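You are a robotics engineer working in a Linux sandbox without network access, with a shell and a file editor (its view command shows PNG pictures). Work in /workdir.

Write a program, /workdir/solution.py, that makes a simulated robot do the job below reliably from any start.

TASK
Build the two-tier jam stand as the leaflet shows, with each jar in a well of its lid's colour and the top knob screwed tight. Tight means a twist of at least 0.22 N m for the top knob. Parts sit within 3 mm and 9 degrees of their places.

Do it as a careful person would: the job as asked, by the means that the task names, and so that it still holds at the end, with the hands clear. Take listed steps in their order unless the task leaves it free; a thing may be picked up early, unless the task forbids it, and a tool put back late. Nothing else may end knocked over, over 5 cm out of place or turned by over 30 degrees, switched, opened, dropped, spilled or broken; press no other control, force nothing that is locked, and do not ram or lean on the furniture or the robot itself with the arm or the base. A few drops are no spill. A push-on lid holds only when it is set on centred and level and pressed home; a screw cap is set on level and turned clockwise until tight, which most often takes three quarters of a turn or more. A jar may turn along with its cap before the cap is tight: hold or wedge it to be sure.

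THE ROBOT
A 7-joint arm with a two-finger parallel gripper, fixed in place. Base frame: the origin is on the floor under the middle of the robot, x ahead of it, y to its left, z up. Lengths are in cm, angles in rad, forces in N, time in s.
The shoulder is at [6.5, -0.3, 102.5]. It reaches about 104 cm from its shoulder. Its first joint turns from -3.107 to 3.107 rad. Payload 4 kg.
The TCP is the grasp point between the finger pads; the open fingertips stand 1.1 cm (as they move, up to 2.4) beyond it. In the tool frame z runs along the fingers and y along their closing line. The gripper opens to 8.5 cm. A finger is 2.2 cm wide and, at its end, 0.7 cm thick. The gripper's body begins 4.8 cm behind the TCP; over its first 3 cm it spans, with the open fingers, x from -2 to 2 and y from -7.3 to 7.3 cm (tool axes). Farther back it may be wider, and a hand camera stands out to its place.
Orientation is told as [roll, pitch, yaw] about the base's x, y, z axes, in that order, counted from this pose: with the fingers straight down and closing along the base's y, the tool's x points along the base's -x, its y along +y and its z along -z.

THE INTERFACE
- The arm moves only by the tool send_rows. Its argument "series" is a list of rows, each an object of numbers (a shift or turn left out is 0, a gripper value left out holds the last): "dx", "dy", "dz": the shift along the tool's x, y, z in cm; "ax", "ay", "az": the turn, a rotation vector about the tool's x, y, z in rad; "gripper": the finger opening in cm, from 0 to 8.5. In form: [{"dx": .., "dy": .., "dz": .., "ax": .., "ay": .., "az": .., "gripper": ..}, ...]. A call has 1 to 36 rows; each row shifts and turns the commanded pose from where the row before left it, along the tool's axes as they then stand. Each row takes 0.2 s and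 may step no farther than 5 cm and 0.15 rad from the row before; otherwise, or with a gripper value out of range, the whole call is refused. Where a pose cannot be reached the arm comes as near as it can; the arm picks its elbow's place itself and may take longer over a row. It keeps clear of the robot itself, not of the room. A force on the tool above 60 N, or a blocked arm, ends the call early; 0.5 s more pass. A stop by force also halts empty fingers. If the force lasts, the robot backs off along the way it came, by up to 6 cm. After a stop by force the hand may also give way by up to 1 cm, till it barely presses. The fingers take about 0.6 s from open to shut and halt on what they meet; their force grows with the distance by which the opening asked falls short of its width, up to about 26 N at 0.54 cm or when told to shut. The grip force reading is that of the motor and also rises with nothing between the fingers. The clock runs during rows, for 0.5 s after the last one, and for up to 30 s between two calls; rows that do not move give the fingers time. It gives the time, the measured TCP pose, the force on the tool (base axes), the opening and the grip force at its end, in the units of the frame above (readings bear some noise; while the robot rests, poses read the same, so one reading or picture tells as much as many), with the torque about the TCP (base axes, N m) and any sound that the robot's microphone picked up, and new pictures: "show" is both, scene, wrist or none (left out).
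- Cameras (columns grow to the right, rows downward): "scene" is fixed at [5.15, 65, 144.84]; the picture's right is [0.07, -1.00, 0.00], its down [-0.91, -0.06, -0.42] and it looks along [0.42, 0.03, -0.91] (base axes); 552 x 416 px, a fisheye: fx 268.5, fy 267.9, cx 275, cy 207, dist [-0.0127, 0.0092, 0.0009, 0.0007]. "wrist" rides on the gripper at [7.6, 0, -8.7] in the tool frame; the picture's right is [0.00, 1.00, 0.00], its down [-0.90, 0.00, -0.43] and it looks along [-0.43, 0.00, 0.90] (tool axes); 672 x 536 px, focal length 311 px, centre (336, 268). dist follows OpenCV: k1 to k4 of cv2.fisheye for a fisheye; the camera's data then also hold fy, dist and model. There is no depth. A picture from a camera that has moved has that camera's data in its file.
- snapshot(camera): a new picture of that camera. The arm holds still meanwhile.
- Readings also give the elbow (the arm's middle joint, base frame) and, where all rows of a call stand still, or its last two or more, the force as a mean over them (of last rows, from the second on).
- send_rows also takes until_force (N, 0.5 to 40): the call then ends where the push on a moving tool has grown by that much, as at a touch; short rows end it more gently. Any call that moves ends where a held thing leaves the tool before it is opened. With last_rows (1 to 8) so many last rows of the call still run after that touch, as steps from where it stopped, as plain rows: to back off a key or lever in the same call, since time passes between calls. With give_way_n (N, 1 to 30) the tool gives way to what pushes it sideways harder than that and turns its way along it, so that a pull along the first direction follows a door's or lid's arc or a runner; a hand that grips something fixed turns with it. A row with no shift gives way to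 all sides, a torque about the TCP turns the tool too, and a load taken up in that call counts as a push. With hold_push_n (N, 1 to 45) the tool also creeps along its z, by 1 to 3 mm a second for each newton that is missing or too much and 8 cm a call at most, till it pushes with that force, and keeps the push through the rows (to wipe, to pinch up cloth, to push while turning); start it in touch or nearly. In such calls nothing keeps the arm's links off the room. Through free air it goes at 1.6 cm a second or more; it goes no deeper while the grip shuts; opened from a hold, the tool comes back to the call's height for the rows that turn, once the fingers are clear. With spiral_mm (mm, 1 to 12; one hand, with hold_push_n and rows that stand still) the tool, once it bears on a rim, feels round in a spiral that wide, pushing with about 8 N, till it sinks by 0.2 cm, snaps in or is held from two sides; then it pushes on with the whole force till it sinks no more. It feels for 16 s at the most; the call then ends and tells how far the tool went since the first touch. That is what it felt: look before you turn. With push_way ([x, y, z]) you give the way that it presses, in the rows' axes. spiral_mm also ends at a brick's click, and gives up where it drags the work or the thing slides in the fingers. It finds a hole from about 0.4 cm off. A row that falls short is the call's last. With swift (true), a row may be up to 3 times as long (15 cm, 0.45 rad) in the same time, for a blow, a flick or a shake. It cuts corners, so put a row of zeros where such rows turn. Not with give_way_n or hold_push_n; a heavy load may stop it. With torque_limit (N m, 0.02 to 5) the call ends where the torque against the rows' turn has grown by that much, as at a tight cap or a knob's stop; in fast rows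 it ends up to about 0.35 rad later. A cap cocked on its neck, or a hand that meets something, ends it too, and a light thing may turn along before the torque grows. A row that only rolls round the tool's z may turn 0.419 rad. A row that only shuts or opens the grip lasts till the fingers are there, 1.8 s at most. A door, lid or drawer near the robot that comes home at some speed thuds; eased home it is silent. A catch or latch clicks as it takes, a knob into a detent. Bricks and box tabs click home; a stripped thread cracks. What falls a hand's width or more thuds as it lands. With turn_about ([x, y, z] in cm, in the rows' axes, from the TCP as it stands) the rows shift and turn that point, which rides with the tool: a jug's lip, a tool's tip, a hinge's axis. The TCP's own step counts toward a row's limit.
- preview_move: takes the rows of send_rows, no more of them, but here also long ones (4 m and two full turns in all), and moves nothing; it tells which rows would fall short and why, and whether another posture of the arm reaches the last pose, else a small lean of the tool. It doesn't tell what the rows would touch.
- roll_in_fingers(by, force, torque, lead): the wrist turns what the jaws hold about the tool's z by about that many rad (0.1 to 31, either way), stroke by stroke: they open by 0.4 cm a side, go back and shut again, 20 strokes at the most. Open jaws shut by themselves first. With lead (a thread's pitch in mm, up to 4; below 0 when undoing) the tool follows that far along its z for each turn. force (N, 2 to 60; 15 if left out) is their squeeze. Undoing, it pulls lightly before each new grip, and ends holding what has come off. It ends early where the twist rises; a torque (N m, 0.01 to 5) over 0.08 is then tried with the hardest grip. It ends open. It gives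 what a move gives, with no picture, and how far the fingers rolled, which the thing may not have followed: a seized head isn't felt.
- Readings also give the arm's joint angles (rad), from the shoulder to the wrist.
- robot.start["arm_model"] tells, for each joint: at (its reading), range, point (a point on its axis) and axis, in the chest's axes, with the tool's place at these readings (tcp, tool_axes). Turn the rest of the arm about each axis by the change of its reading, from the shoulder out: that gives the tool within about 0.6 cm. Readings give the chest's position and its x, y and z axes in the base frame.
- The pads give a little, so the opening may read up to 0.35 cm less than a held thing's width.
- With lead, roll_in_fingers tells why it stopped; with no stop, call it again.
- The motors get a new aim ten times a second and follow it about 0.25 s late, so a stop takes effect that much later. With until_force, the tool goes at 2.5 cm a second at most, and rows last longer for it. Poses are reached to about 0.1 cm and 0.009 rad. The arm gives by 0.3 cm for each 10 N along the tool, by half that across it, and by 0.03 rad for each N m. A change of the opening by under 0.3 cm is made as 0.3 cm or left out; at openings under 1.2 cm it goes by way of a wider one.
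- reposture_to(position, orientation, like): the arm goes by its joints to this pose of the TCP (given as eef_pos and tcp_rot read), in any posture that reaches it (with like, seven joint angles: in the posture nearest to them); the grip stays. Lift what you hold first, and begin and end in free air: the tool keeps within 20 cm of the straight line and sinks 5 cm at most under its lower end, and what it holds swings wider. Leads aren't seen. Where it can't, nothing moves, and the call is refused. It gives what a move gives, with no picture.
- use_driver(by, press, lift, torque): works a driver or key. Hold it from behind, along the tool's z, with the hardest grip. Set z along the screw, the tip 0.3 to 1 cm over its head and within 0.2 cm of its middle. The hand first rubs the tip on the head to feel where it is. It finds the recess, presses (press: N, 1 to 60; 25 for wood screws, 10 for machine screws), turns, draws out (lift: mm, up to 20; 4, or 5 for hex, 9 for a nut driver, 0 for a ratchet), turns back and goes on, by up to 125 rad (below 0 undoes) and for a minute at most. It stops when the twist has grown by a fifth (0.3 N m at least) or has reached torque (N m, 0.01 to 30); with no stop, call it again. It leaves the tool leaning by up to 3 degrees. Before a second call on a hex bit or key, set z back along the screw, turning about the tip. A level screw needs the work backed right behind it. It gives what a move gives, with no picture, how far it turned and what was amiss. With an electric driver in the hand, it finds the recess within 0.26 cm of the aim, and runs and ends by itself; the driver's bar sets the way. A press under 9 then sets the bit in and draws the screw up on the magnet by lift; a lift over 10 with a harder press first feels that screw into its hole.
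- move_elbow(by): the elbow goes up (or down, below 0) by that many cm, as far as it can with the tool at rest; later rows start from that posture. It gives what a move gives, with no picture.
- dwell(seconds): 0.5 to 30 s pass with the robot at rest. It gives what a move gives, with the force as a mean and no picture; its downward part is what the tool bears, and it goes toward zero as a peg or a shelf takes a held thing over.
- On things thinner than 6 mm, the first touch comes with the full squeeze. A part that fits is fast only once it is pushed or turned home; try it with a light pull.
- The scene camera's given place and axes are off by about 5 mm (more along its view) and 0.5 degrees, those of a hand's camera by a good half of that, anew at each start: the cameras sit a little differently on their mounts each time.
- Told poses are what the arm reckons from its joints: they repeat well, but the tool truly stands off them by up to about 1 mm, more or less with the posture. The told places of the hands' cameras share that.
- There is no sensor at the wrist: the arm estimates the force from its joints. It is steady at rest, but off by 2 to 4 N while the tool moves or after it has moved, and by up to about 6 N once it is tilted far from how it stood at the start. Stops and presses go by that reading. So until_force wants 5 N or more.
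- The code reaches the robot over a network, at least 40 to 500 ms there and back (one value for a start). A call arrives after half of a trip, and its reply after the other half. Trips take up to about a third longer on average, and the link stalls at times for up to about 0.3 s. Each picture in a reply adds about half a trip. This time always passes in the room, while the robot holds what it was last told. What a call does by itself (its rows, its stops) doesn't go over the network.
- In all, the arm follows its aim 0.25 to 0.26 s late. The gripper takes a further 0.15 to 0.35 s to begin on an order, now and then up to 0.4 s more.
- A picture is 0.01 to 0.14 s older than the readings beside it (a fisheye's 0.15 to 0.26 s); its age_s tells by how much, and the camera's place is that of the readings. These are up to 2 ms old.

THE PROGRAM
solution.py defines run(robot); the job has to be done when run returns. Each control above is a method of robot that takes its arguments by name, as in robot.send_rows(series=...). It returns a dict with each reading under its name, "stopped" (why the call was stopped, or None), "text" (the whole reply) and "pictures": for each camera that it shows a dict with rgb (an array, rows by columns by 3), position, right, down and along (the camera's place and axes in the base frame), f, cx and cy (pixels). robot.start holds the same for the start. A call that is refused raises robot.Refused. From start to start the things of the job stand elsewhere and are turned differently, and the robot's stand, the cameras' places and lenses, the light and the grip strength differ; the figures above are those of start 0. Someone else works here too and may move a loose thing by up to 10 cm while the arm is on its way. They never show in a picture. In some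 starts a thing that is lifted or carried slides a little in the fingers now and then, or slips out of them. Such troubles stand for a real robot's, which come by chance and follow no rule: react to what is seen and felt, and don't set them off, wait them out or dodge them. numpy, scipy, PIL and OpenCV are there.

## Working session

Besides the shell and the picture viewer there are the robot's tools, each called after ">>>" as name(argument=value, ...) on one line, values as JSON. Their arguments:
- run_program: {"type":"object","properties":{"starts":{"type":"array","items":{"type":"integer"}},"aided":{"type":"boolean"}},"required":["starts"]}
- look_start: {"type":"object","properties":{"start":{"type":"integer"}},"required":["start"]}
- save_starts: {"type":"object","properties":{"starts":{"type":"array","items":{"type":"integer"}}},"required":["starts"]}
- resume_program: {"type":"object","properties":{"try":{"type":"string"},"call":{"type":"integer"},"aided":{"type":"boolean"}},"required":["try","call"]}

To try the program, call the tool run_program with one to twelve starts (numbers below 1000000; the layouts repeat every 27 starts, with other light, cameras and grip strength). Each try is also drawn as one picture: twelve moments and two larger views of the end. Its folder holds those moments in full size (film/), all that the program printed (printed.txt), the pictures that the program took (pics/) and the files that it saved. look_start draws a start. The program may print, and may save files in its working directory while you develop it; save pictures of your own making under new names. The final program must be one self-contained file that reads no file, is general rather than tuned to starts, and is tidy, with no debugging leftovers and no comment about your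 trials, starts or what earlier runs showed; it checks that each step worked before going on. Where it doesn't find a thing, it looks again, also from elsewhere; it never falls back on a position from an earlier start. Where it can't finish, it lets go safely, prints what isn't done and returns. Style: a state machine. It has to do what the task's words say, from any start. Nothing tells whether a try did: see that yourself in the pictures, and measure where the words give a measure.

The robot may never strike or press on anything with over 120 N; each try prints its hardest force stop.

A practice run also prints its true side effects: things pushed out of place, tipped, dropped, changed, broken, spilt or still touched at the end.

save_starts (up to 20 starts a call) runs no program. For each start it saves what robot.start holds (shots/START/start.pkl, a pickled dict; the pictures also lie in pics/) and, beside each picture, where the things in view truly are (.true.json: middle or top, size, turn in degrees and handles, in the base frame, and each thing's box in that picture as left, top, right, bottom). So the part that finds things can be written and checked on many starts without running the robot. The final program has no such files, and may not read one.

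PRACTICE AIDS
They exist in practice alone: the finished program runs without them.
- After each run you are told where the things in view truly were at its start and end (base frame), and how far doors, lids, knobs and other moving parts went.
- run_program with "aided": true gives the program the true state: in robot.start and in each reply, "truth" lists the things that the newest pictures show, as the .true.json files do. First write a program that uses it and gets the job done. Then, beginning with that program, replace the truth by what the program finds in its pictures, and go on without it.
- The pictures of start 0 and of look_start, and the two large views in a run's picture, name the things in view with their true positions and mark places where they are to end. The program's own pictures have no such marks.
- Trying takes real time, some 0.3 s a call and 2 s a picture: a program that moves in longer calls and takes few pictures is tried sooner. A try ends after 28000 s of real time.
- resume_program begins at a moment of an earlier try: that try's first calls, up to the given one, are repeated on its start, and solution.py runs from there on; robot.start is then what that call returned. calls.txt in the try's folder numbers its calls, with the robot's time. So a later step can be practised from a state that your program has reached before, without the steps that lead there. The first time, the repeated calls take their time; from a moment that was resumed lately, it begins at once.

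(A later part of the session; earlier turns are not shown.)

```bash
cd /workdir && cat src/g_task.py
```

```text
# ---------------------------------------------------------------- the state machine

State = Enum("State", "SURVEY SEARCH STUDY FIND_STAND CHOOSE APPROACH GRASP CARRY TURN_BACK ALIGN LOWER "
                      "RELEASE CHECK THREAD TIGHTEN INSPECT RECOVER GIVE_UP DONE")

# How often a state may come up while the stand does not grow; the others may 40 times.
PATIENCE = {State.SURVEY: 3, State.SEARCH: 6, State.STUDY: 8, State.FIND_STAND: 6,
            State.INSPECT: 5, State.RECOVER: 10}

WIDEST_AZIMUTH = 1.75
SURVEY_RINGS = ((50.0, 108.0, 0.6), (31.0, 108.0, 0.3))  # distance, height, tilt
NUDGES = ((0, 0, 0), (0, 0, 0.08), (0, 0, -0.08), (0.17, 0, 0), (-0.17, 0, 0), (0, 0.17, 0), (0, -0.17, 0),
          (0, 0, 0.16), (0, 0, -0.16))  # shifts and turns to try when a part does not go in
TIGHT, PITCH = 0.4, 1.25  # the knob's twist in N m, and its thread's pitch in mm
SWEEP = 4.0  # the angle by which the wrist turns the knob at a time


class Builder:
    """Each state is a method that does one step, checks it and names the state that follows."""

    def __init__(self, robot):
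        self.robot, self.arm, self.world = robot, Arm(robot), World()
        self.visits = Counter()
        self.views = []  # the pictures on which the camera is calibrated
        self.job = self.plan = None
        self.load = None  # the held part, in the tool frame
        self.source = None  # how it stood when it was taken
        self.heading = 0.0  # the hand's heading for setting it down
        self.misses = 0  # failed attempts to set it down
        self.retreats = 0  # how many goals were given up for it
        self.alarms = 0  # how often the stand seemed to be gone during this step
        self.twists = 0  # how often the seated knob has stood the full twist
        self.sought = Counter()  # what the last search did not find
        self.studied, self.inspected = False, True

    def work(self):
        state, built = State.SURVEY, 0
        while state is not State.DONE:
            if len(self.world.stand) > built and state is State.CHOOSE:
                self.visits, built = Counter(), len(self.world.stand)
            self.visits[state] += 1
            if self.visits[state] > PATIENCE.get(state, 40):
                state = State.GIVE_UP
            try:
                state = getattr(self, state.name.lower())()
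            except (Halted, self.robot.Refused) as trouble:
                print(f"{state.name}: {trouble}")
                state = State.DONE if state is State.GIVE_UP else State.RECOVER

    # ------------------------------------------------------------ moves and looks

    def route_to(self, pose):
        return Planner(self.world).route(self.arm.pose, pose, self.arm.width, self.load)

    def go(self, pose):
        """Goes to a pose by a free route."""
        route = self.route_to(pose)
        if route is None:
            raise Halted("there is no free route")
        self.arm.follow(route, 2.5 if self.load else 3.3)

    def rise(self):
        """Goes up until the hand is above everything."""
        start, end = self.arm.pose, perch(self.arm.pose)
        if start[2] < HIGH - 0.5 or slack(start) < 0:
            route = self.route_to(end)
            self.arm.follow([at_pose(start, end[2]), end] if route is None else route)

    def swing(self, pose, joints=None):
        """Goes to a pose above everything, in this posture or the best one."""
        self.rise()
        self.arm.reposture(pose, Planner(self.world).best_posture(pose[None])[0] if joints is None else joints)

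    def picture(self):
        view = View(self.arm.picture(), self.world.mount)
        if self.load:
            self.world.held.take_pose(self.load.out_of(view.tcp, view.tool))
        view.blockers = self.world.blockers()
        return view

    def look(self):
        view = self.picture()
        self.world.see(view)
        return view

    def peer(self, point, turn, distance, height, tilt):
        """Looks at a point from some distance before it, heading off the outward direction by turn."""
        arm, planner = self.arm, Planner(self.world)
        pose = planner.vantage(point, turn, distance, height, tilt)
        if pose is not None:
            route = planner.easy_route(arm.pose, pose, arm.width, arm.joints)
            if route is None:
                self.swing(perch(pose))
                self.go(pose)
            else:
                arm.follow(route)
        return self.look()

    def holding(self):
        return abs(self.arm.width - self.job.width) < 0.45

    def stand_is_gone(self, view):
        """Whether a picture lacks the stand; a doubt that keeps coming to nothing is set aside."""
        if self.world.stand_is_there(view) is not False or self.alarms > 2:
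            return False
        self.world.find_stand(view)
        self.alarms, self.studied = self.alarms + 1, False
        return True

    # ------------------------------------------------------------ finding things

    def survey(self):
        """Sweeps the table both ways from where the hand is, until no parts lie ahead."""
        world, arm = self.world, self.arm
        begin = float(np.clip(azimuth(arm.point), -1.3, 1.3))
        arm.follow([at_pose(arm.pose, 111.0)])
        for direction in (1, -1):
            for step, angle in enumerate(direction * np.arange(direction * begin, WIDEST_AZIMUTH, 0.27)):
                self.swing(ring_pose(angle, *SURVEY_RINGS[(step + (direction < 0)) % 2]))
                self.views.append(self.picture())
                world.mount.learn_cast(self.views)
                world.add(detect(self.views[-1], SIZE))
                ahead = [t for t in world.loose() if t.score > 0.5 and direction * (azimuth(t.origin) - angle) > -0.1]
                if step and not ahead and self.visits[State.SURVEY] == 1:
                    break
        if len(world.loose()) < 8:
            return State.SURVEY
        world.calibrate(self.views)
        world.map_table(self.views)
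        return State.CHOOSE

    def search(self):
        """Looks for missing parts, first below the hand and then all over the table, each time from new sides."""
        world, count = self.world, self.visits[State.SEARCH]
        spot, spots = at_height(self.arm.point, TABLE), world.lookouts(count)
        height = 88.0 if count > 1 and world.stand else 100.0
        while True:
            known = world.loose()
            view = self.peer(spot, 0.5 * (-1) ** (count + len(spots)), 6, height, 0.6)
            if world.stand and self.stand_is_gone(view):
                return State.FIND_STAND
            if world.stand:
                world.see_on_parts(view)
            for thing in [thing for thing in world.loose() if thing not in known]:
                views = [self.peer(thing.middle, turn, 14, thing.level + 13, 0.75) for turn in (-0.9, 0.9)]
                world.examine(thing.middle, views)
            if not spots or not world.missing():
                break
            spot = spots.pop(int(np.argmin(apart(spots, spot))))
        self.sought = world.missing()
        return State.CHOOSE

    def study(self):
        """Looks at the post from three sides, to learn its place and turn and to calibrate the camera."""
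        world = self.world
        foot, views = world.stand[0], []
        for turn, height, tilt in ((-0.7, 97.0, 0.93), (0.0, 102.0, 0.6), (0.7, 97.0, 0.93)):
            views.append(self.peer(foot.origin, turn, 8, height, tilt))
            if self.stand_is_gone(views[-1]):
                return State.FIND_STAND
        before = foot.copy()
        if self.views:
            world.calibrate(self.views + views, [(foot, views)])
        if not world.on_stand(LARGE):
            shift_to_match(views, foot)
        adjust([(foot, views)], reaches=(5, 3, 2, 1.5))
        if not world.on_stand(LARGE):
            turn_to_post(views, foot)
        shift_along(world.stand[1:], before, foot)
        self.views, self.studied = [], True
        return State.CHOOSE

    def find_stand(self):
        """Looks for the stand from high up, after someone has moved it."""
        world, count = self.world, self.visits[State.FIND_STAND]
        self.rise()
        view = self.peer(world.stand[0].origin, 0.25 * (count // 2) * (-1) ** count, 14, 108.0, 0.6)
        return State.CHOOSE if world.stand_is_there(view) or world.find_stand(view) else State.FIND_STAND

    # ------------------------------------------------------------ one transfer

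    def choose(self):
        """Decides what is to be done next."""
        world = self.world
        world.stand = world.stand or world.loose(FOOT)
        if not world.stand or world.missing() - self.sought:
            return State.SEARCH
        if not self.studied:
            return State.STUDY
        places, _ = open_places(world)
        if not places and self.twists < 2:
            return State.TIGHTEN
        if not self.inspected and (not places or places[0].kind not in JARS):
            return State.INSPECT
        if not places:
            self.rise()
            print("The stand is built, with each jar in its well and the knob tight.")
            return State.DONE
        self.job, self.plan = next_job(world)
        return State.APPROACH if self.job else State.SEARCH

    def approach(self):
        """Goes to above the part, looking again on the way, since it may have been moved."""
        world, job, grip = self.world, self.job, self.plan.grip
        thing, planned = job.thing, job.thing.copy()
        self.swing(perch(grip), self.plan.joints)
        self.arm.grip(OPEN)
        for stage in range(4):
            view = self.look()
            if self.stand_is_gone(view):
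                return State.FIND_STAND
            before = thing.copy()
            if thing.kind != FOOT and view.coverage(thing) > 0.4 and rate(view, thing, 0.9) < 0.3:
                thing.take_pose(before)
                thing.score = 0.0 if stage else thing.score
            turns = job.headings(thing) - grip[3]
            moved = apart(thing.middle, planned.middle) > 1.5 or thing.axes[:, 2] @ planned.axes[:, 2] < 0.9
            if moved or min(abs(turns)) > 0.3 or thing not in world.loose() + world.stand:
                return State.CHOOSE
            target = job.grips([grip[3] + min(turns, key=abs)], grip[4:])[0]
            if stage and apart(target, self.arm.pose) < 0.6:
                self.plan = Plan(target, self.plan.joints)
                return State.GRASP
            self.go(raised(target, job.hover))
        return State.RECOVER

    def grasp(self):
        """Takes the part and raises it a little, if the fingers shut at its width."""
        world, arm, job, grip = self.world, self.arm, self.job, self.plan.grip
        thing, hover = job.thing, raised(grip, job.hover)
        arm.grip(job.width + TAKING_PLAY)
        arm.follow([hover])
        if not arm.feel_down(grip, force=9):
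            arm.grip(0)
        if not self.holding():
            world.failed.append(grip)
            arm.grip(job.width + TAKING_PLAY)
            arm.follow([hover])
            return State.CHOOSE
        self.source, self.misses, self.retreats = thing.copy(), 0, 0
        self.load = thing.into(*tool_pose(arm.reply))
        self.load.origin[1] -= self.load.middle[1]
        world.take(thing)
        arm.follow([raised(grip, job.lift)], 1.0)
        return State.CARRY

    def carry(self):
        """Takes the load to its goal, unless that has proved too hard."""
        arm = self.arm
        route = Planner(self.world).delivery(self.job, self.load, arm.pose, arm.joints)
        if route is None or self.misses > 3:
            return State.TURN_BACK
        self.heading = route[-1, 3]
        arm.follow(route, 2.5)
        return State.LOWER if self.job.kind == FOOT else State.ALIGN

    def turn_back(self):
        """Gives the load a new goal on the table; the foot is set down where it is."""
        world, job = self.world, self.job
        place = self.below() if job.kind == FOOT else next(islice(refuges(world, self.source), self.retreats, None), None)
        if place is None:
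            return State.GIVE_UP
        world.failed.append(self.plan.grip)
        self.job, self.heading = Job(job.thing, place, endwise=job.endwise), self.arm.pose[3]
        self.misses, self.retreats, self.studied = 0, self.retreats + 1, False
        return State.LOWER if job.kind == FOOT else State.CARRY

    def below(self):
        """The load as it would stand on the table right under the hand."""
        held = self.load.out_of(self.arm.point, self.arm.axes)
        return Thing(held.kind, at_height(held.origin, TABLE))

    def placing(self, nudge=(0, 0, 0)):
        """The hand's pose that brings the load to its goal, shifted and turned by a nudge."""
        job, heading = self.job, self.heading
        goal = job.goal()
        if job.on_post and job.kind in TIERS:
            held = self.load.out_of(np.zeros(3), attitude(heading, self.arm.pose[4]))
            heading += wrap(goal.yaw - held.yaw, np.pi / 2)
        elif job.base and not job.on_post:  # a tier tips under the jar that is set on it
            goal.origin[2] = job.base.origin[2] + PLATE - TIER_PLAY * apart(goal.origin, job.base.origin)
        goal.origin[:2] += nudge[:2]
        return placings(self.load, goal, np.array([heading + nudge[2]]))[0]

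    def align(self):
        """Looks at the load and its goal in one picture, and brings the one above the other."""
        world, arm, job = self.world, self.arm, self.job
        for _ in range(3):
            view = self.picture()
            if not self.holding():
                return State.RECOVER
            world.refit_load(view)
            self.load = world.held.into(view.tcp, view.tool)
            if job.base and self.stand_is_gone(view):
                return State.TURN_BACK
            if job.on_post:
                world.refit_post(view)
            elif job.base:
                world.refit_tier(view, job.base)
            above = raised(self.placing(), job.rise())
            far = span(arm.pose, above) > 0.6
            level = max(above[2], arm.pose[2])
            arm.follow([at_pose(arm.pose, level), at_pose(above, level), above], 1.5)
            if not far or job.on_post or not job.base:
                break
        return State.LOWER

    def lower(self):
        """Feels the load down to its goal; with a tier or after a miss, it also tries small shifts and turns."""
        job, arm = self.job, self.arm
        for nudge in NUDGES[:None if self.misses or job.kind in TIERS else 1]:
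            place = self.placing(nudge)
            marks = [place[2] + TABLE + z - seat(job.kind) for z in (SIZE[FOOT][1], POST_TOP)] if job.on_post else []
            arm.follow([at_pose(place, arm.pose[2])], 1.0)
            arm.feel_down(raised(place, 0.03), marks)
            if not self.holding():
                return State.RECOVER
            if arm.pose[2] - place[2] < job.leeway():
                return State.THREAD if job.kind == KNOB and job.on_post else State.RELEASE
            arm.follow([raised(arm.pose, 0.6)], 1.0)
        return self.missed()

    def missed(self):
        """Takes the load back up for another attempt."""
        arm = self.arm
        self.misses += 1
        arm.follow([at_pose(arm.pose, max(arm.pose[2], self.placing()[2] + self.job.rise()))], 1.5)
        return State.CARRY

    def settle(self):
        """Counts the load as standing at its goal."""
        world, job = self.world, self.job
        thing, goal = job.thing, job.goal()
        if thing.radius > 5:
            goal.axes = spin(2, self.load.out_of(*tool_pose(self.arm.reply)).yaw)
        thing.take_pose(goal)
        self.load, self.alarms = None, 0
        if thing.kind == FOOT:
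            world.held, world.stand, self.studied = None, [thing] + world.stand, False
            shift_along(world.stand[1:], self.source, thing)
        else:
            world.put(thing, job.base is not None)
        self.inspected &= not (job.base and thing.kind in JARS + (KNOB,))

    def release(self):
        arm, job = self.arm, self.job
        self.settle()
        arm.grip(job.width + LEAVING_PLAY)
        arm.follow([raised(arm.pose, job.retreat())], 2.0)
        return State.CHECK

    def check(self):
        """Makes sure that the part is on the stand, if need be by looking from other sides."""
        world, thing = self.world, self.job.thing
        view = self.look()
        if not self.job.base or world.confirms(view, thing):
            return State.CHOOSE
        for turn in (-1.2, 1.2):
            if world.confirms(self.peer(thing.origin, turn, 12, thing.origin[2] + 12, 0.93), thing):
                return State.CHOOSE
        world.forget(thing)
        return State.CHOOSE

    # ------------------------------------------------------------ finishing and mishaps

    def thread(self):
        """Turns the knob onto its thread, and lets go only if it then stands a light pull."""
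        arm = self.arm
        knob = self.load.out_of(arm.point, arm.axes)
        arm.send(raised(placings(self.load, knob, arm.pose[3] - np.linspace(0, 0.9, 9)), -0.1), torque_limit=TIGHT)
        down = arm.pose
        arm.send(raised(down, np.linspace(0.1, 0.8, 8)), until_force=7)
        if self.holding() and arm.pose[2] > down[2] + 0.45:
            return self.missed()
        self.settle()
        return State.TIGHTEN

    def twist(self, angle):
        """Turns the knob, and tells whether it stopped at the full twist."""
        reply = self.robot.roll_in_fingers(by=angle, lead=PITCH * np.sign(angle), torque=TIGHT, force=25)
        self.arm.read(reply, True)
        return "twist" in (reply["stopped"] or "")

    def tighten(self):
        """Screws the knob down by one sweep; it is tight once it sits on the washer and stands the twist."""
        world, arm = self.world, self.arm
        knob = world.on_stand(KNOB)
        self.job = Job(knob, knob, world.stand[0])
        pose = self.job.grips([azimuth(knob.origin) + SWEEP / 2], [0.0])[0]
        arm.grip(self.job.width + TAKING_PLAY + 0.2)
        if np.linalg.norm(arm.point - pose[:3]) > 1.0:
            self.swing(perch(pose))
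            if self.stand_is_gone(self.picture()):
                return State.FIND_STAND
            self.go(raised(pose, 2.5))
            if world.refit_knob(self.picture(), knob) < 0.25:
                return State.CHECK
        arm.follow([pose])
        resists = self.twist(SWEEP)
        seen = world.refit_knob(self.picture(), knob) > 0.25
        seated = seen and knob.origin[2] < seat(KNOB) + 0.35
        self.twists = self.twists + 1 if resists and seated else 0
        if not seen:
            arm.follow([raised(arm.pose, 3.5)], 2.0)
        elif resists and not seated:
            self.twist(-1.0)
        return State.CHOOSE

    def inspect(self):
        """Looks at the stand from three sides, to see that every jar is down in its well."""
        world = self.world
        foot, views = world.stand[0], []
        top = max(thing.origin[2] + thing.height for thing in world.stand[1:])
        for turn, distance, height, tilt in ((-1.3, 15, 5, 0.93), (0.0, 9, 12, 0.6), (1.3, 15, 5, 0.93)):
            views.append(self.peer(foot.origin, turn, distance, top + height, tilt))
            if self.stand_is_gone(views[-1]):
                return State.FIND_STAND
        world.check_jars(views)
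        self.inspected = True
        return State.CHOOSE

    def recover(self):
        """Goes on after a move that went wrong, with the load or without it."""
        world, arm, job = self.world, self.arm, self.job
        if world.area is None:
            return State.SURVEY
        if not self.load:
            world.failed += [self.plan.grip] if self.plan else []
            self.rise()
            return State.CHOOSE
        arm.grip(0)
        if self.holding():
            self.misses += 2
            world.failed.append(self.placing())
            arm.follow([raised(arm.pose, 0.0 if job.kind == FOOT else 1.5)], 1.0)
            return State.CARRY
        print(f"The {job.kind} has slipped out of the fingers.")
        if job.kind == FOOT:
            self.job = Job(job.thing, self.below())
        if apart(self.below().origin, self.job.goal().origin) < 0.6:
            return State.RELEASE
        self.load = world.held = None
        self.sought = Counter()
        self.rise()
        arm.grip(OPEN)
        return State.SEARCH

    def give_up(self):
        """Tells what is not done, sets a load down and takes the hand clear."""
        world, arm = self.world, self.arm
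        left = [f"{count} x {kind}" for kind, count in (Counter(COUNT) - Counter(t.kind for t in world.stand)).items()]
        print("Not done:", "; ".join(["not on the stand: " + ", ".join(left)] * bool(left)
                                     + ["the knob is not tight"] * (self.twists < 2)
                                     + ["not all jars were seen in their wells"] * (not self.inspected)))
        if self.load:
            for place in refuges(world, self.source) if self.job.kind != FOOT else ():
                job = Job(self.job.thing, place, endwise=self.job.endwise)
                route = Planner(world).delivery(job, self.load, arm.pose, arm.joints)
                if route is not None:
                    arm.follow(route, 2.5)
                    break
            arm.feel_down(at_pose(arm.pose, TABLE + 2))
            arm.grip(self.job.width + LEAVING_PLAY)
            self.load = world.held = None
        self.rise()
        return State.DONE


def run(robot):
    Builder(robot).work()
```

```bash
cd /workdir && cat src/d_world.py src/f_arm.py
```

```text
# ---------------------------------------------------------------- what is where

EDGE_SPREAD = 0.15  # blurred edges make a held part seem nearer by this much


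class Leaflet:
    """The leaflet as an obstacle: a board that leans back from its foot line."""
    TOP, LEAN = 101.5, 0.38

    def __init__(self, a, b):
        self.middle = at_height((a + b) / 2, TABLE)
        self.along = unit(at_height(b - a, 0))
        self.half = max(apart(a, b) / 2, 42 - apart(a, b) / 2) + 1
        front = np.cross(UP, self.along)
        self.front = front * np.sign(front @ (SHOULDER - self.middle))

    def distance(self, points):
        offset = points - self.middle
        ahead = offset @ (self.front * np.cos(self.LEAN) + UP * np.sin(self.LEAN))
        return separation(ahead, abs(offset @ self.along) - self.half, points[..., 2] - self.TOP)


def find_leaflet(views):
    """Finds the leaflet's foot line: the near side of a wide patch that is white and printed."""
    cell, steps = 0.5, np.arange(-120, 120, 0.5)
    points = combinations(SHOULDER[0] + steps, steps, [TABLE]).reshape(len(steps), -1, 3)
    votes, seen = np.zeros((2,) + points.shape[:2], np.float32)
    for view in views:
        uv = view.project(points)
        colour, clear = sample(view.colour, uv), sample(view.clear, uv)
        votes += clear * ramp(colour.min(2), 1.18, 1.28)
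        seen += clear
    white = (votes > 0.45 * np.maximum(seen, 1)) & (radius(points) > 50)
    white = cv2.morphologyEx(white.astype(np.uint8), cv2.MORPH_CLOSE, np.ones((3, 3), np.uint8))
    count, labels, stats, _ = cv2.connectedComponentsWithStats(white)
    if count < 2 or stats[1:, cv2.CC_STAT_AREA].max() * cell ** 2 < 100:
        return None
    patch = points[labels == 1 + np.argmax(stats[1:, cv2.CC_STAT_AREA])][:, :2].astype(np.float32)
    hull = cv2.approxPolyDP(cv2.convexHull(patch), 1.0, True)[:, 0]
    near = [(a, b) for a, b in zip(hull, np.roll(hull, 1, 0))
            if abs(wrap(bearing(a, b) - azimuth((a + b) / 2), np.pi)) > 0.9 and radius((a + b) / 2) < radius(patch.mean(0))]
    return Leaflet(*max(near, key=lambda ends: apart(*ends))) if near else None


def rate(view, thing, reach):
    """Fits a thing near its place in a picture and gives the evidence (0 to 1) that it is there."""
    return locate(view, thing, reach) * (0.5 + 0.5 * likeness(view, thing))


class World:
    """The loose parts, the stand as far as it is built, the held part, and the leaflet."""

    def __init__(self):
        self.mount = Mount()
        self.guesses = []
        self.stand = []
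        self.held = None
        self.leaflet = None
        self.area = None
        self.handled = Counter()  # how often each part was taken up
        self.failed = []  # poses of the hand that did not work

    def blockers(self):
        return self.stand + ([self.held] if self.held else [])

    def wanted(self):
        """How many parts of each kind are still loose."""
        return Counter(COUNT) - Counter(thing.kind for thing in self.blockers())

    def loose(self, kind=None):
        """The loose parts, as far as they are known."""
        left, found = self.wanted(), []
        for thing in best_apart([t for t in self.guesses if left[t.kind] and t.score > 0.3]):
            left[thing.kind] -= 1
            if left[thing.kind] >= 0 and kind in (None, thing.kind):
                found.append(thing)
        return found

    def missing(self):
        """How many loose parts of each kind are not found."""
        return self.wanted() - Counter(thing.kind for thing in self.loose())

    def obstacles(self):
        loose = self.loose()
        return self.stand + loose + [t for t in self.guesses if t.score > 0.5 and t not in loose]

    def riders(self, tier):
        """The jars that stand on a tier."""
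        return [thing for thing in self.stand if thing.kind in {jar for _, jar in wells(tier.kind)}]

    def on_stand(self, kind):
        return next((thing for thing in self.stand if thing.kind == kind), None)

    def forget(self, thing):
        self.guesses = [t for t in self.guesses if apart(t.middle, thing.middle) > thing.radius]
        self.stand = [t for t in self.stand if t is not thing]

    def take(self, thing):
        self.forget(thing)
        self.held = thing
        self.handled[thing] += 1

    def put(self, thing, on_stand):
        self.held = None
        (self.stand if on_stand else self.guesses).append(thing)

    def margin(self, points):
        """How far points lie inside the area in which the parts were laid out."""
        return np.array([cv2.pointPolygonTest(self.area, (float(p[0]), float(p[1])), True) for p in points])

    def lookouts(self, count):
        """Spots all over the area of the parts, others for each count."""
        steps = np.arange(-100, 100, 20.0) + 7.5 * count % 20
        spots = combinations(steps, steps, [TABLE])
        return list(spots[(self.margin(spots) > -8) & (radius(spots) > 25)])

    def add(self, found):
        """Takes in those findings that are new and lie where a part can be."""
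        for thing in found:
            behind = self.leaflet and self.leaflet.distance(thing.origin) < 0
            astray = self.area is not None and self.margin([thing.origin])[0] < -30
            if not behind and not astray and not any(thing.matches(guess) for guess in self.guesses):
                self.guesses.append(thing)

    def sightings(self, views, reach):
        """Rates each guess by all of these pictures, and pairs it with those that show it."""
        pairs = []
        for thing in self.guesses:
            probes = {view: thing.copy() for view in views if view.coverage(thing) > 0.6}
            scores = {view: rate(view, probe, reach) for view, probe in probes.items()}
            seen = [view for view, score in scores.items() if score > 0.35]
            if scores:
                thing.score = (sum(scores.values()) + max(scores.values())) / (len(scores) + 1.3)
            if seen:
                thing.origin = np.median([probes[view].origin for view in seen], 0)
                thing.poise = sum(right_way_up(view, probes[view]) for view in seen if thing.kind in JARS)
                pairs.append((thing, seen))
        return pairs

    def calibrate(self, views, more=()):
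        """Fits the camera's mount and the places of the parts to these pictures and any more sightings."""
        for reach, reaches in ((1.3, (7, 5, 4, 3, 2)), (0.4, (3, 2, 1.5, 1.5))):
            pairs, sure = self.sightings(views, reach), self.loose()
            adjust([pair for pair in pairs if pair[0] in sure] + list(more), mount=self.mount, reaches=reaches)
            for view in views:
                view.update()
        self.guesses = [thing for thing in self.guesses if thing.score > 0.25]

    def map_table(self, views):
        self.leaflet = find_leaflet(views)
        guesses, self.guesses = sorted(self.guesses, key=lambda t: -t.score), []
        self.add(guesses)
        rims = np.vstack([thing.origin + thing.radius * circle(12) for thing in self.loose()])
        self.area = cv2.convexHull(rims[:, :2].astype(np.float32))

    def see(self, view):
        """Brings the loose parts up to date with a picture; a doubtful or missing one may have fallen over."""
        wanted, loose, fallen = self.wanted(), self.loose(), []
        for thing in self.guesses:
            if view.coverage(thing) > 0.7:
                probe, near = thing.copy(), ramp(view.scale(thing.middle), 3, 14)
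                score = rate(view, probe, 0.9)
                thing.score += (0.15 + 0.55 * near) * (score - thing.score)
                if score > 0.4 and (near > 0.6 or apart(probe.origin, thing.origin) > 0.4):
                    thing.take_pose(probe)
                    turn_to_label(view, thing)
                if score < 0.6 and thing in loose:
                    fallen += fallen_at(view, thing.kind, view.project(thing.middle), thing.level)
        self.guesses = [thing for thing in self.guesses if thing.score > 0.2 and thing.kind in wanted]
        found = detect(view, wanted) + detect(view, self.missing(), fallen_at) + rated(view, fallen)
        for thing in found:
            thing.score *= 0.75
        self.add(found)

    def see_on_parts(self, view):
        """Looks for missing parts where they may have fallen on others: on a wide one, or down the post."""
        missing = [kind for kind in self.missing() if SIZE[kind][0] < 5]
        for base in [thing for thing in self.obstacles() if thing.radius > 5 and view.coverage(thing) > 0.3]:
            found = detect(view, missing, standing_at, base) + detect(view, missing, fallen_at, base)
            self.add(thing for thing in found if 2 * HUB < apart(thing.middle, base.origin) < base.radius
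                     and thing.score > 0.4 and (thing.poise > 0.2 or thing.kind not in JARS))
        kind = next((kind for kind in STACK if not self.on_stand(kind)), None)
        if kind in self.missing():
            part = Thing(kind, at_height(self.stand[0].origin, seat(kind)))
            turn_to_paint(view, part)
            if view.coverage(part) > 0.5 and rate(view, part.copy(), 0.4) > 0.5:
                self.stand.append(part)

    def examine(self, place, views):
        """Fits the height and lean of a part that has fallen on another, at about this place."""
        for thing in self.loose():
            if apart(thing.middle, place) < 2.5 and thing.level > TABLE + 0.4:
                adjust([(thing, views)], lambda _: np.diag([1, 1, 0.5, 0.2, 0.2, 0.2]), reaches=(6, 4, 3, 2, 1.5))

    def landmark(self, view):
        """The wide part of the stand that a picture shows best."""
        return max((thing for thing in self.stand if thing.radius > 5), key=view.coverage)

    def stand_is_there(self, view):
        """Whether a picture shows the stand in its place; None if too little of it is in view."""
        mark = self.landmark(view)
        if view.coverage(mark) < 0.25:
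            return None
        steps = np.linspace(-0.5, 0.5, 13) * view.scale(mark.origin)
        if mark.kind in TIERS:
            self.refit_tier(view, mark)
        return bool(view.match(mark, combinations(steps, steps), 150).max() > 0.28)

    def find_stand(self, view):
        """Looks for the stand up to a hand's breadth from its place, and tells whether it was found."""
        mark, blockers = self.landmark(view), view.blockers
        view.blockers = [thing for thing in blockers if thing is self.held]
        found, steps = [], np.arange(-12, 12.1, 3)
        for offset in combinations(steps, steps, [0]):
            probe = Thing(mark.kind, mark.origin + offset)
            for reach in (1.8, 0.6):
                turn_to_paint(view, probe)
                match = view.slide(probe, reach)
            probe.score = locate(view, probe, 0.4) if match > 0.3 and view.coverage(probe) > 0.55 else 0.0
            found.append(probe)
        view.blockers = blockers
        best = max(found, key=lambda thing: thing.score)
        if best.score > 0.35:
            carry_along(self.stand, mark.copy(), best)
        return best.score > 0.35

    def refit_load(self, view):
        """Fits the held part to a picture, and tells whether it has slid in the fingers."""
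        held, before = self.held, self.held.copy()
        ray, shifts, starts = unit(held.middle - view.eye), combinations((-1, 0, 1), range(-50, 30)), []
        for depth in np.arange(-0.6, 2.8, 0.15):
            held.origin = before.origin + depth * ray
            scores = view.match(held, shifts, 130)
            starts.append((scores.max(), held.origin + shifts[scores.argmax()] @ view.axes[:2] / view.scale(held.middle)))
        fits = []
        for _, origin in [(1, before.origin)] + sorted(starts, key=lambda start: -start[0])[:3]:
            held.origin, held.axes = origin, before.axes
            adjust([(held, [view])], in_fingers(view, bool(fits)), reaches=(6, 4, 3, 2, 1.5, 1.5))
            fits.append(Thing(held.kind, held.origin, held.axes, view.support(held)))
        firm, free = fits[0], max(fits[1:], key=lambda fit: fit.score)
        slid = free.score > 0.45 and (free.score - firm.score) * np.linalg.norm(free.middle - firm.middle) > 0.045
        held.take_pose(free if slid else firm)
        held.origin += slid * EDGE_SPREAD * ray
        held.score = free.score
        return bool(slid)

    def refit_knob(self, view, knob):
        """Fits the height of the knob on its thread to a close picture and gives the support."""
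        before = knob.copy()
        knob.origin = at_height(self.stand[0].origin, seat(KNOB))
        view.scan(knob, UP, -0.3, 1.2)
        adjust([(knob, [view])], lambda _: np.diag([0.05, 0.05, 0.3, 0, 0, 0]))
        knob.score = view.support(knob)
        if knob.score < 0.25:
            knob.take_pose(before)
        return knob.score

    def confirms(self, view, part):
        """Whether a picture shows a part of the stand where it is meant to be."""
        steps = np.linspace(-0.4, 0.4, 13) * view.scale(part.middle)
        return bool(view.match(part, combinations(steps, steps), 150).max() > (0.4 if part.kind in JARS else 0.25))

    def check_jars(self, views):
        """Counts a jar as loose again if these pictures don't show it down in its well."""
        for jar in [thing for thing in self.stand if thing.kind in JARS]:
            seen = [view for view in views if view.coverage(jar) > 0.5]
            nominal = jar.copy()
            adjust([(jar, seen)], lambda _: np.diag([0.3, 0.3, 0.3, 0.04, 0.04, 0]), reaches=(6, 4, 3, 2, 1.5))
            jar.score = max((view.support(jar) for view in seen), default=1.0)
            if jar.score < 0.35 or apart(jar.middle, nominal.middle) > 0.6 or jar.middle[2] > nominal.middle[2] + 0.4:
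                self.forget(jar)
                self.guesses.append(jar)
            else:
                jar.take_pose(nominal)

    def refit_tier(self, view, tier):
        """Fits a tier, which has play on the post and tips toward its jars, to a picture."""
        before, riders = tier.copy(), self.riders(tier)
        burden = sum((jar.origin - tier.origin for jar in riders), np.zeros(3)) * [1, 1, 0]
        tipped = rot(TIER_PLAY * np.cross(UP, burden) / max(np.linalg.norm(burden), 12))
        tier.origin = at_height(self.stand[0].origin, seat(tier.kind))
        fits = []
        for turn in np.linspace(-0.1, 0.1, 11):
            tier.axes = tipped @ spin(2, before.yaw + turn)
            fits.append((view.match(tier, combinations(*[(-2, 0, 2)] * 2)).max() - abs(turn) / 2, turn, tier.axes))
        tier.axes = max(fits)[2]
        adjust([(tier, [view])], on_post, reaches=(4, 3, 2, 1.5))
        carry_along(riders, before, tier)

    def refit_post(self, view):
        """Fits the place of the post to a close picture."""
        foot = self.stand[0]
        before = foot.copy()
        adjust([(foot, [view])], lambda _: np.diag([0.15, 0.15, 0, 0, 0, 0]), reaches=(5, 4, 3, 2, 1.5))
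        shift_along(self.stand[1:], before, foot)


# ---------------------------------------------------------------- moving the arm

class Halted(Exception):
    """A move did not go as it should: the hand met something, lost its load or found no way."""


class Arm:
    """Moves the hand through poses, and keeps track of the pose that the robot was last told."""
    MOST_ROWS = 36

    def __init__(self, robot):
        self.robot, self.reply = robot, robot.start
        self.point, self.axes = tool_pose(robot.start)
        self.doubt = 1.0

    @property
    def pose(self):
        facing = azimuth(self.point)
        heading = facing + wrap(np.arctan2(self.axes[0, 1], -self.axes[1, 1]) - facing)
        return np.array([*self.point, heading, np.arctan2(self.axes[2, 0], -self.axes[2, 2])])

    @property
    def joints(self):
        return np.array(self.reply["joint angles"], float)

    @property
    def width(self):
        return float(self.reply["grip_width"])

    def read(self, reply, astray=False):
        """Takes in a reply; after a move that ended astray, the measured pose counts for more."""
        self.reply = reply
        point, axes = tool_pose(reply)
        turn = rotvec(axes @ self.axes.T)
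        astray = astray or np.linalg.norm(point - self.point) > 0.4 or np.linalg.norm(turn) > 0.04
        share = 1.0 if astray else self.doubt
        self.point, self.axes = self.point + share * (point - self.point), rot(share * turn) @ self.axes
        self.doubt = 1.0 if astray else max(share / (1 + share), 0.2)

    def send(self, poses, **options):
        """Goes through these poses, one for each row, and gives the reason if it was stopped."""
        for first in range(0, len(poses), self.MOST_ROWS):
            rows, point, axes = [], self.point, self.axes
            for pose in poses[first:first + self.MOST_ROWS]:
                step = np.append((pose[:3] - point) @ axes, rotvec(axes.T @ axes_at(pose)))
                rows.append(dict(zip(("dx", "dy", "dz", "ax", "ay", "az"), step.tolist())))
                point, axes = pose[:3], axes_at(pose)
            reply = self.robot.send_rows(series=rows, **options)
            self.point, self.axes = point, axes
            self.read(reply, bool(reply["stopped"]))
            if reply["stopped"] or np.linalg.norm(self.point - point) > 1.5:
                return reply["stopped"] or "a pose was out of reach"
        return None

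    def follow(self, route, step=3.3):
        """Goes through free air along a route, easing into and out of each leg."""
        corners, legs = [self.pose, *route], []
        for a, b in zip(corners, corners[1:]):
            if span(a, b) > 0.02:
                shares = (1 - np.cos(np.linspace(0, np.pi, int(1.6 * span(a, b) / step) + 3))) / 2
                legs.extend(a + np.outer(shares[1:], b - a))
        stop = self.send(legs)
        if stop:
            raise Halted(stop)

    def feel_down(self, end, marks=(), force=8.0):
        """Goes down to a pose, slowly near the marked heights, and tells whether it touched something."""
        start, heights = self.pose, [self.point[2]]
        while heights[-1] > end[2]:
            slow = any(-0.5 < heights[-1] - mark < 0.7 for mark in (*marks, end[2]))
            heights.append(max(heights[-1] - (0.2 if slow else 0.5), end[2]))
        return bool(self.send([at_pose(end if i else start, z) for i, z in enumerate(heights)][1:], until_force=force))

    def grip(self, opening):
        """Opens or shuts the fingers and gives the opening that they reach."""
        for _ in range(3):
            self.read(self.robot.send_rows(series=[{"gripper": float(opening)}]))
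            if not opening or abs(self.width - opening) < 0.4:
                break
        return self.width

    def reposture(self, pose, joints):
        """Goes to a pose in the posture nearest to these joint angles, or else as the arm is."""
        angles = Rotation.from_matrix(axes_at(pose) @ FINGERS_DOWN).as_euler("xyz")
        try:
            reply = self.robot.reposture_to(position=pose[:3].tolist(), orientation=angles.tolist(),
                                            like=joints.tolist())
        except self.robot.Refused:
            return self.follow(arc(self.pose, pose))
        self.point, self.axes = pose[:3].copy(), axes_at(pose)
        self.read(reply, bool(reply["stopped"]))
        if reply["stopped"]:
            raise Halted(reply["stopped"])

    def picture(self):
        self.reply = self.robot.send_rows(series=[{}], show="wrist")
        return self.reply
```

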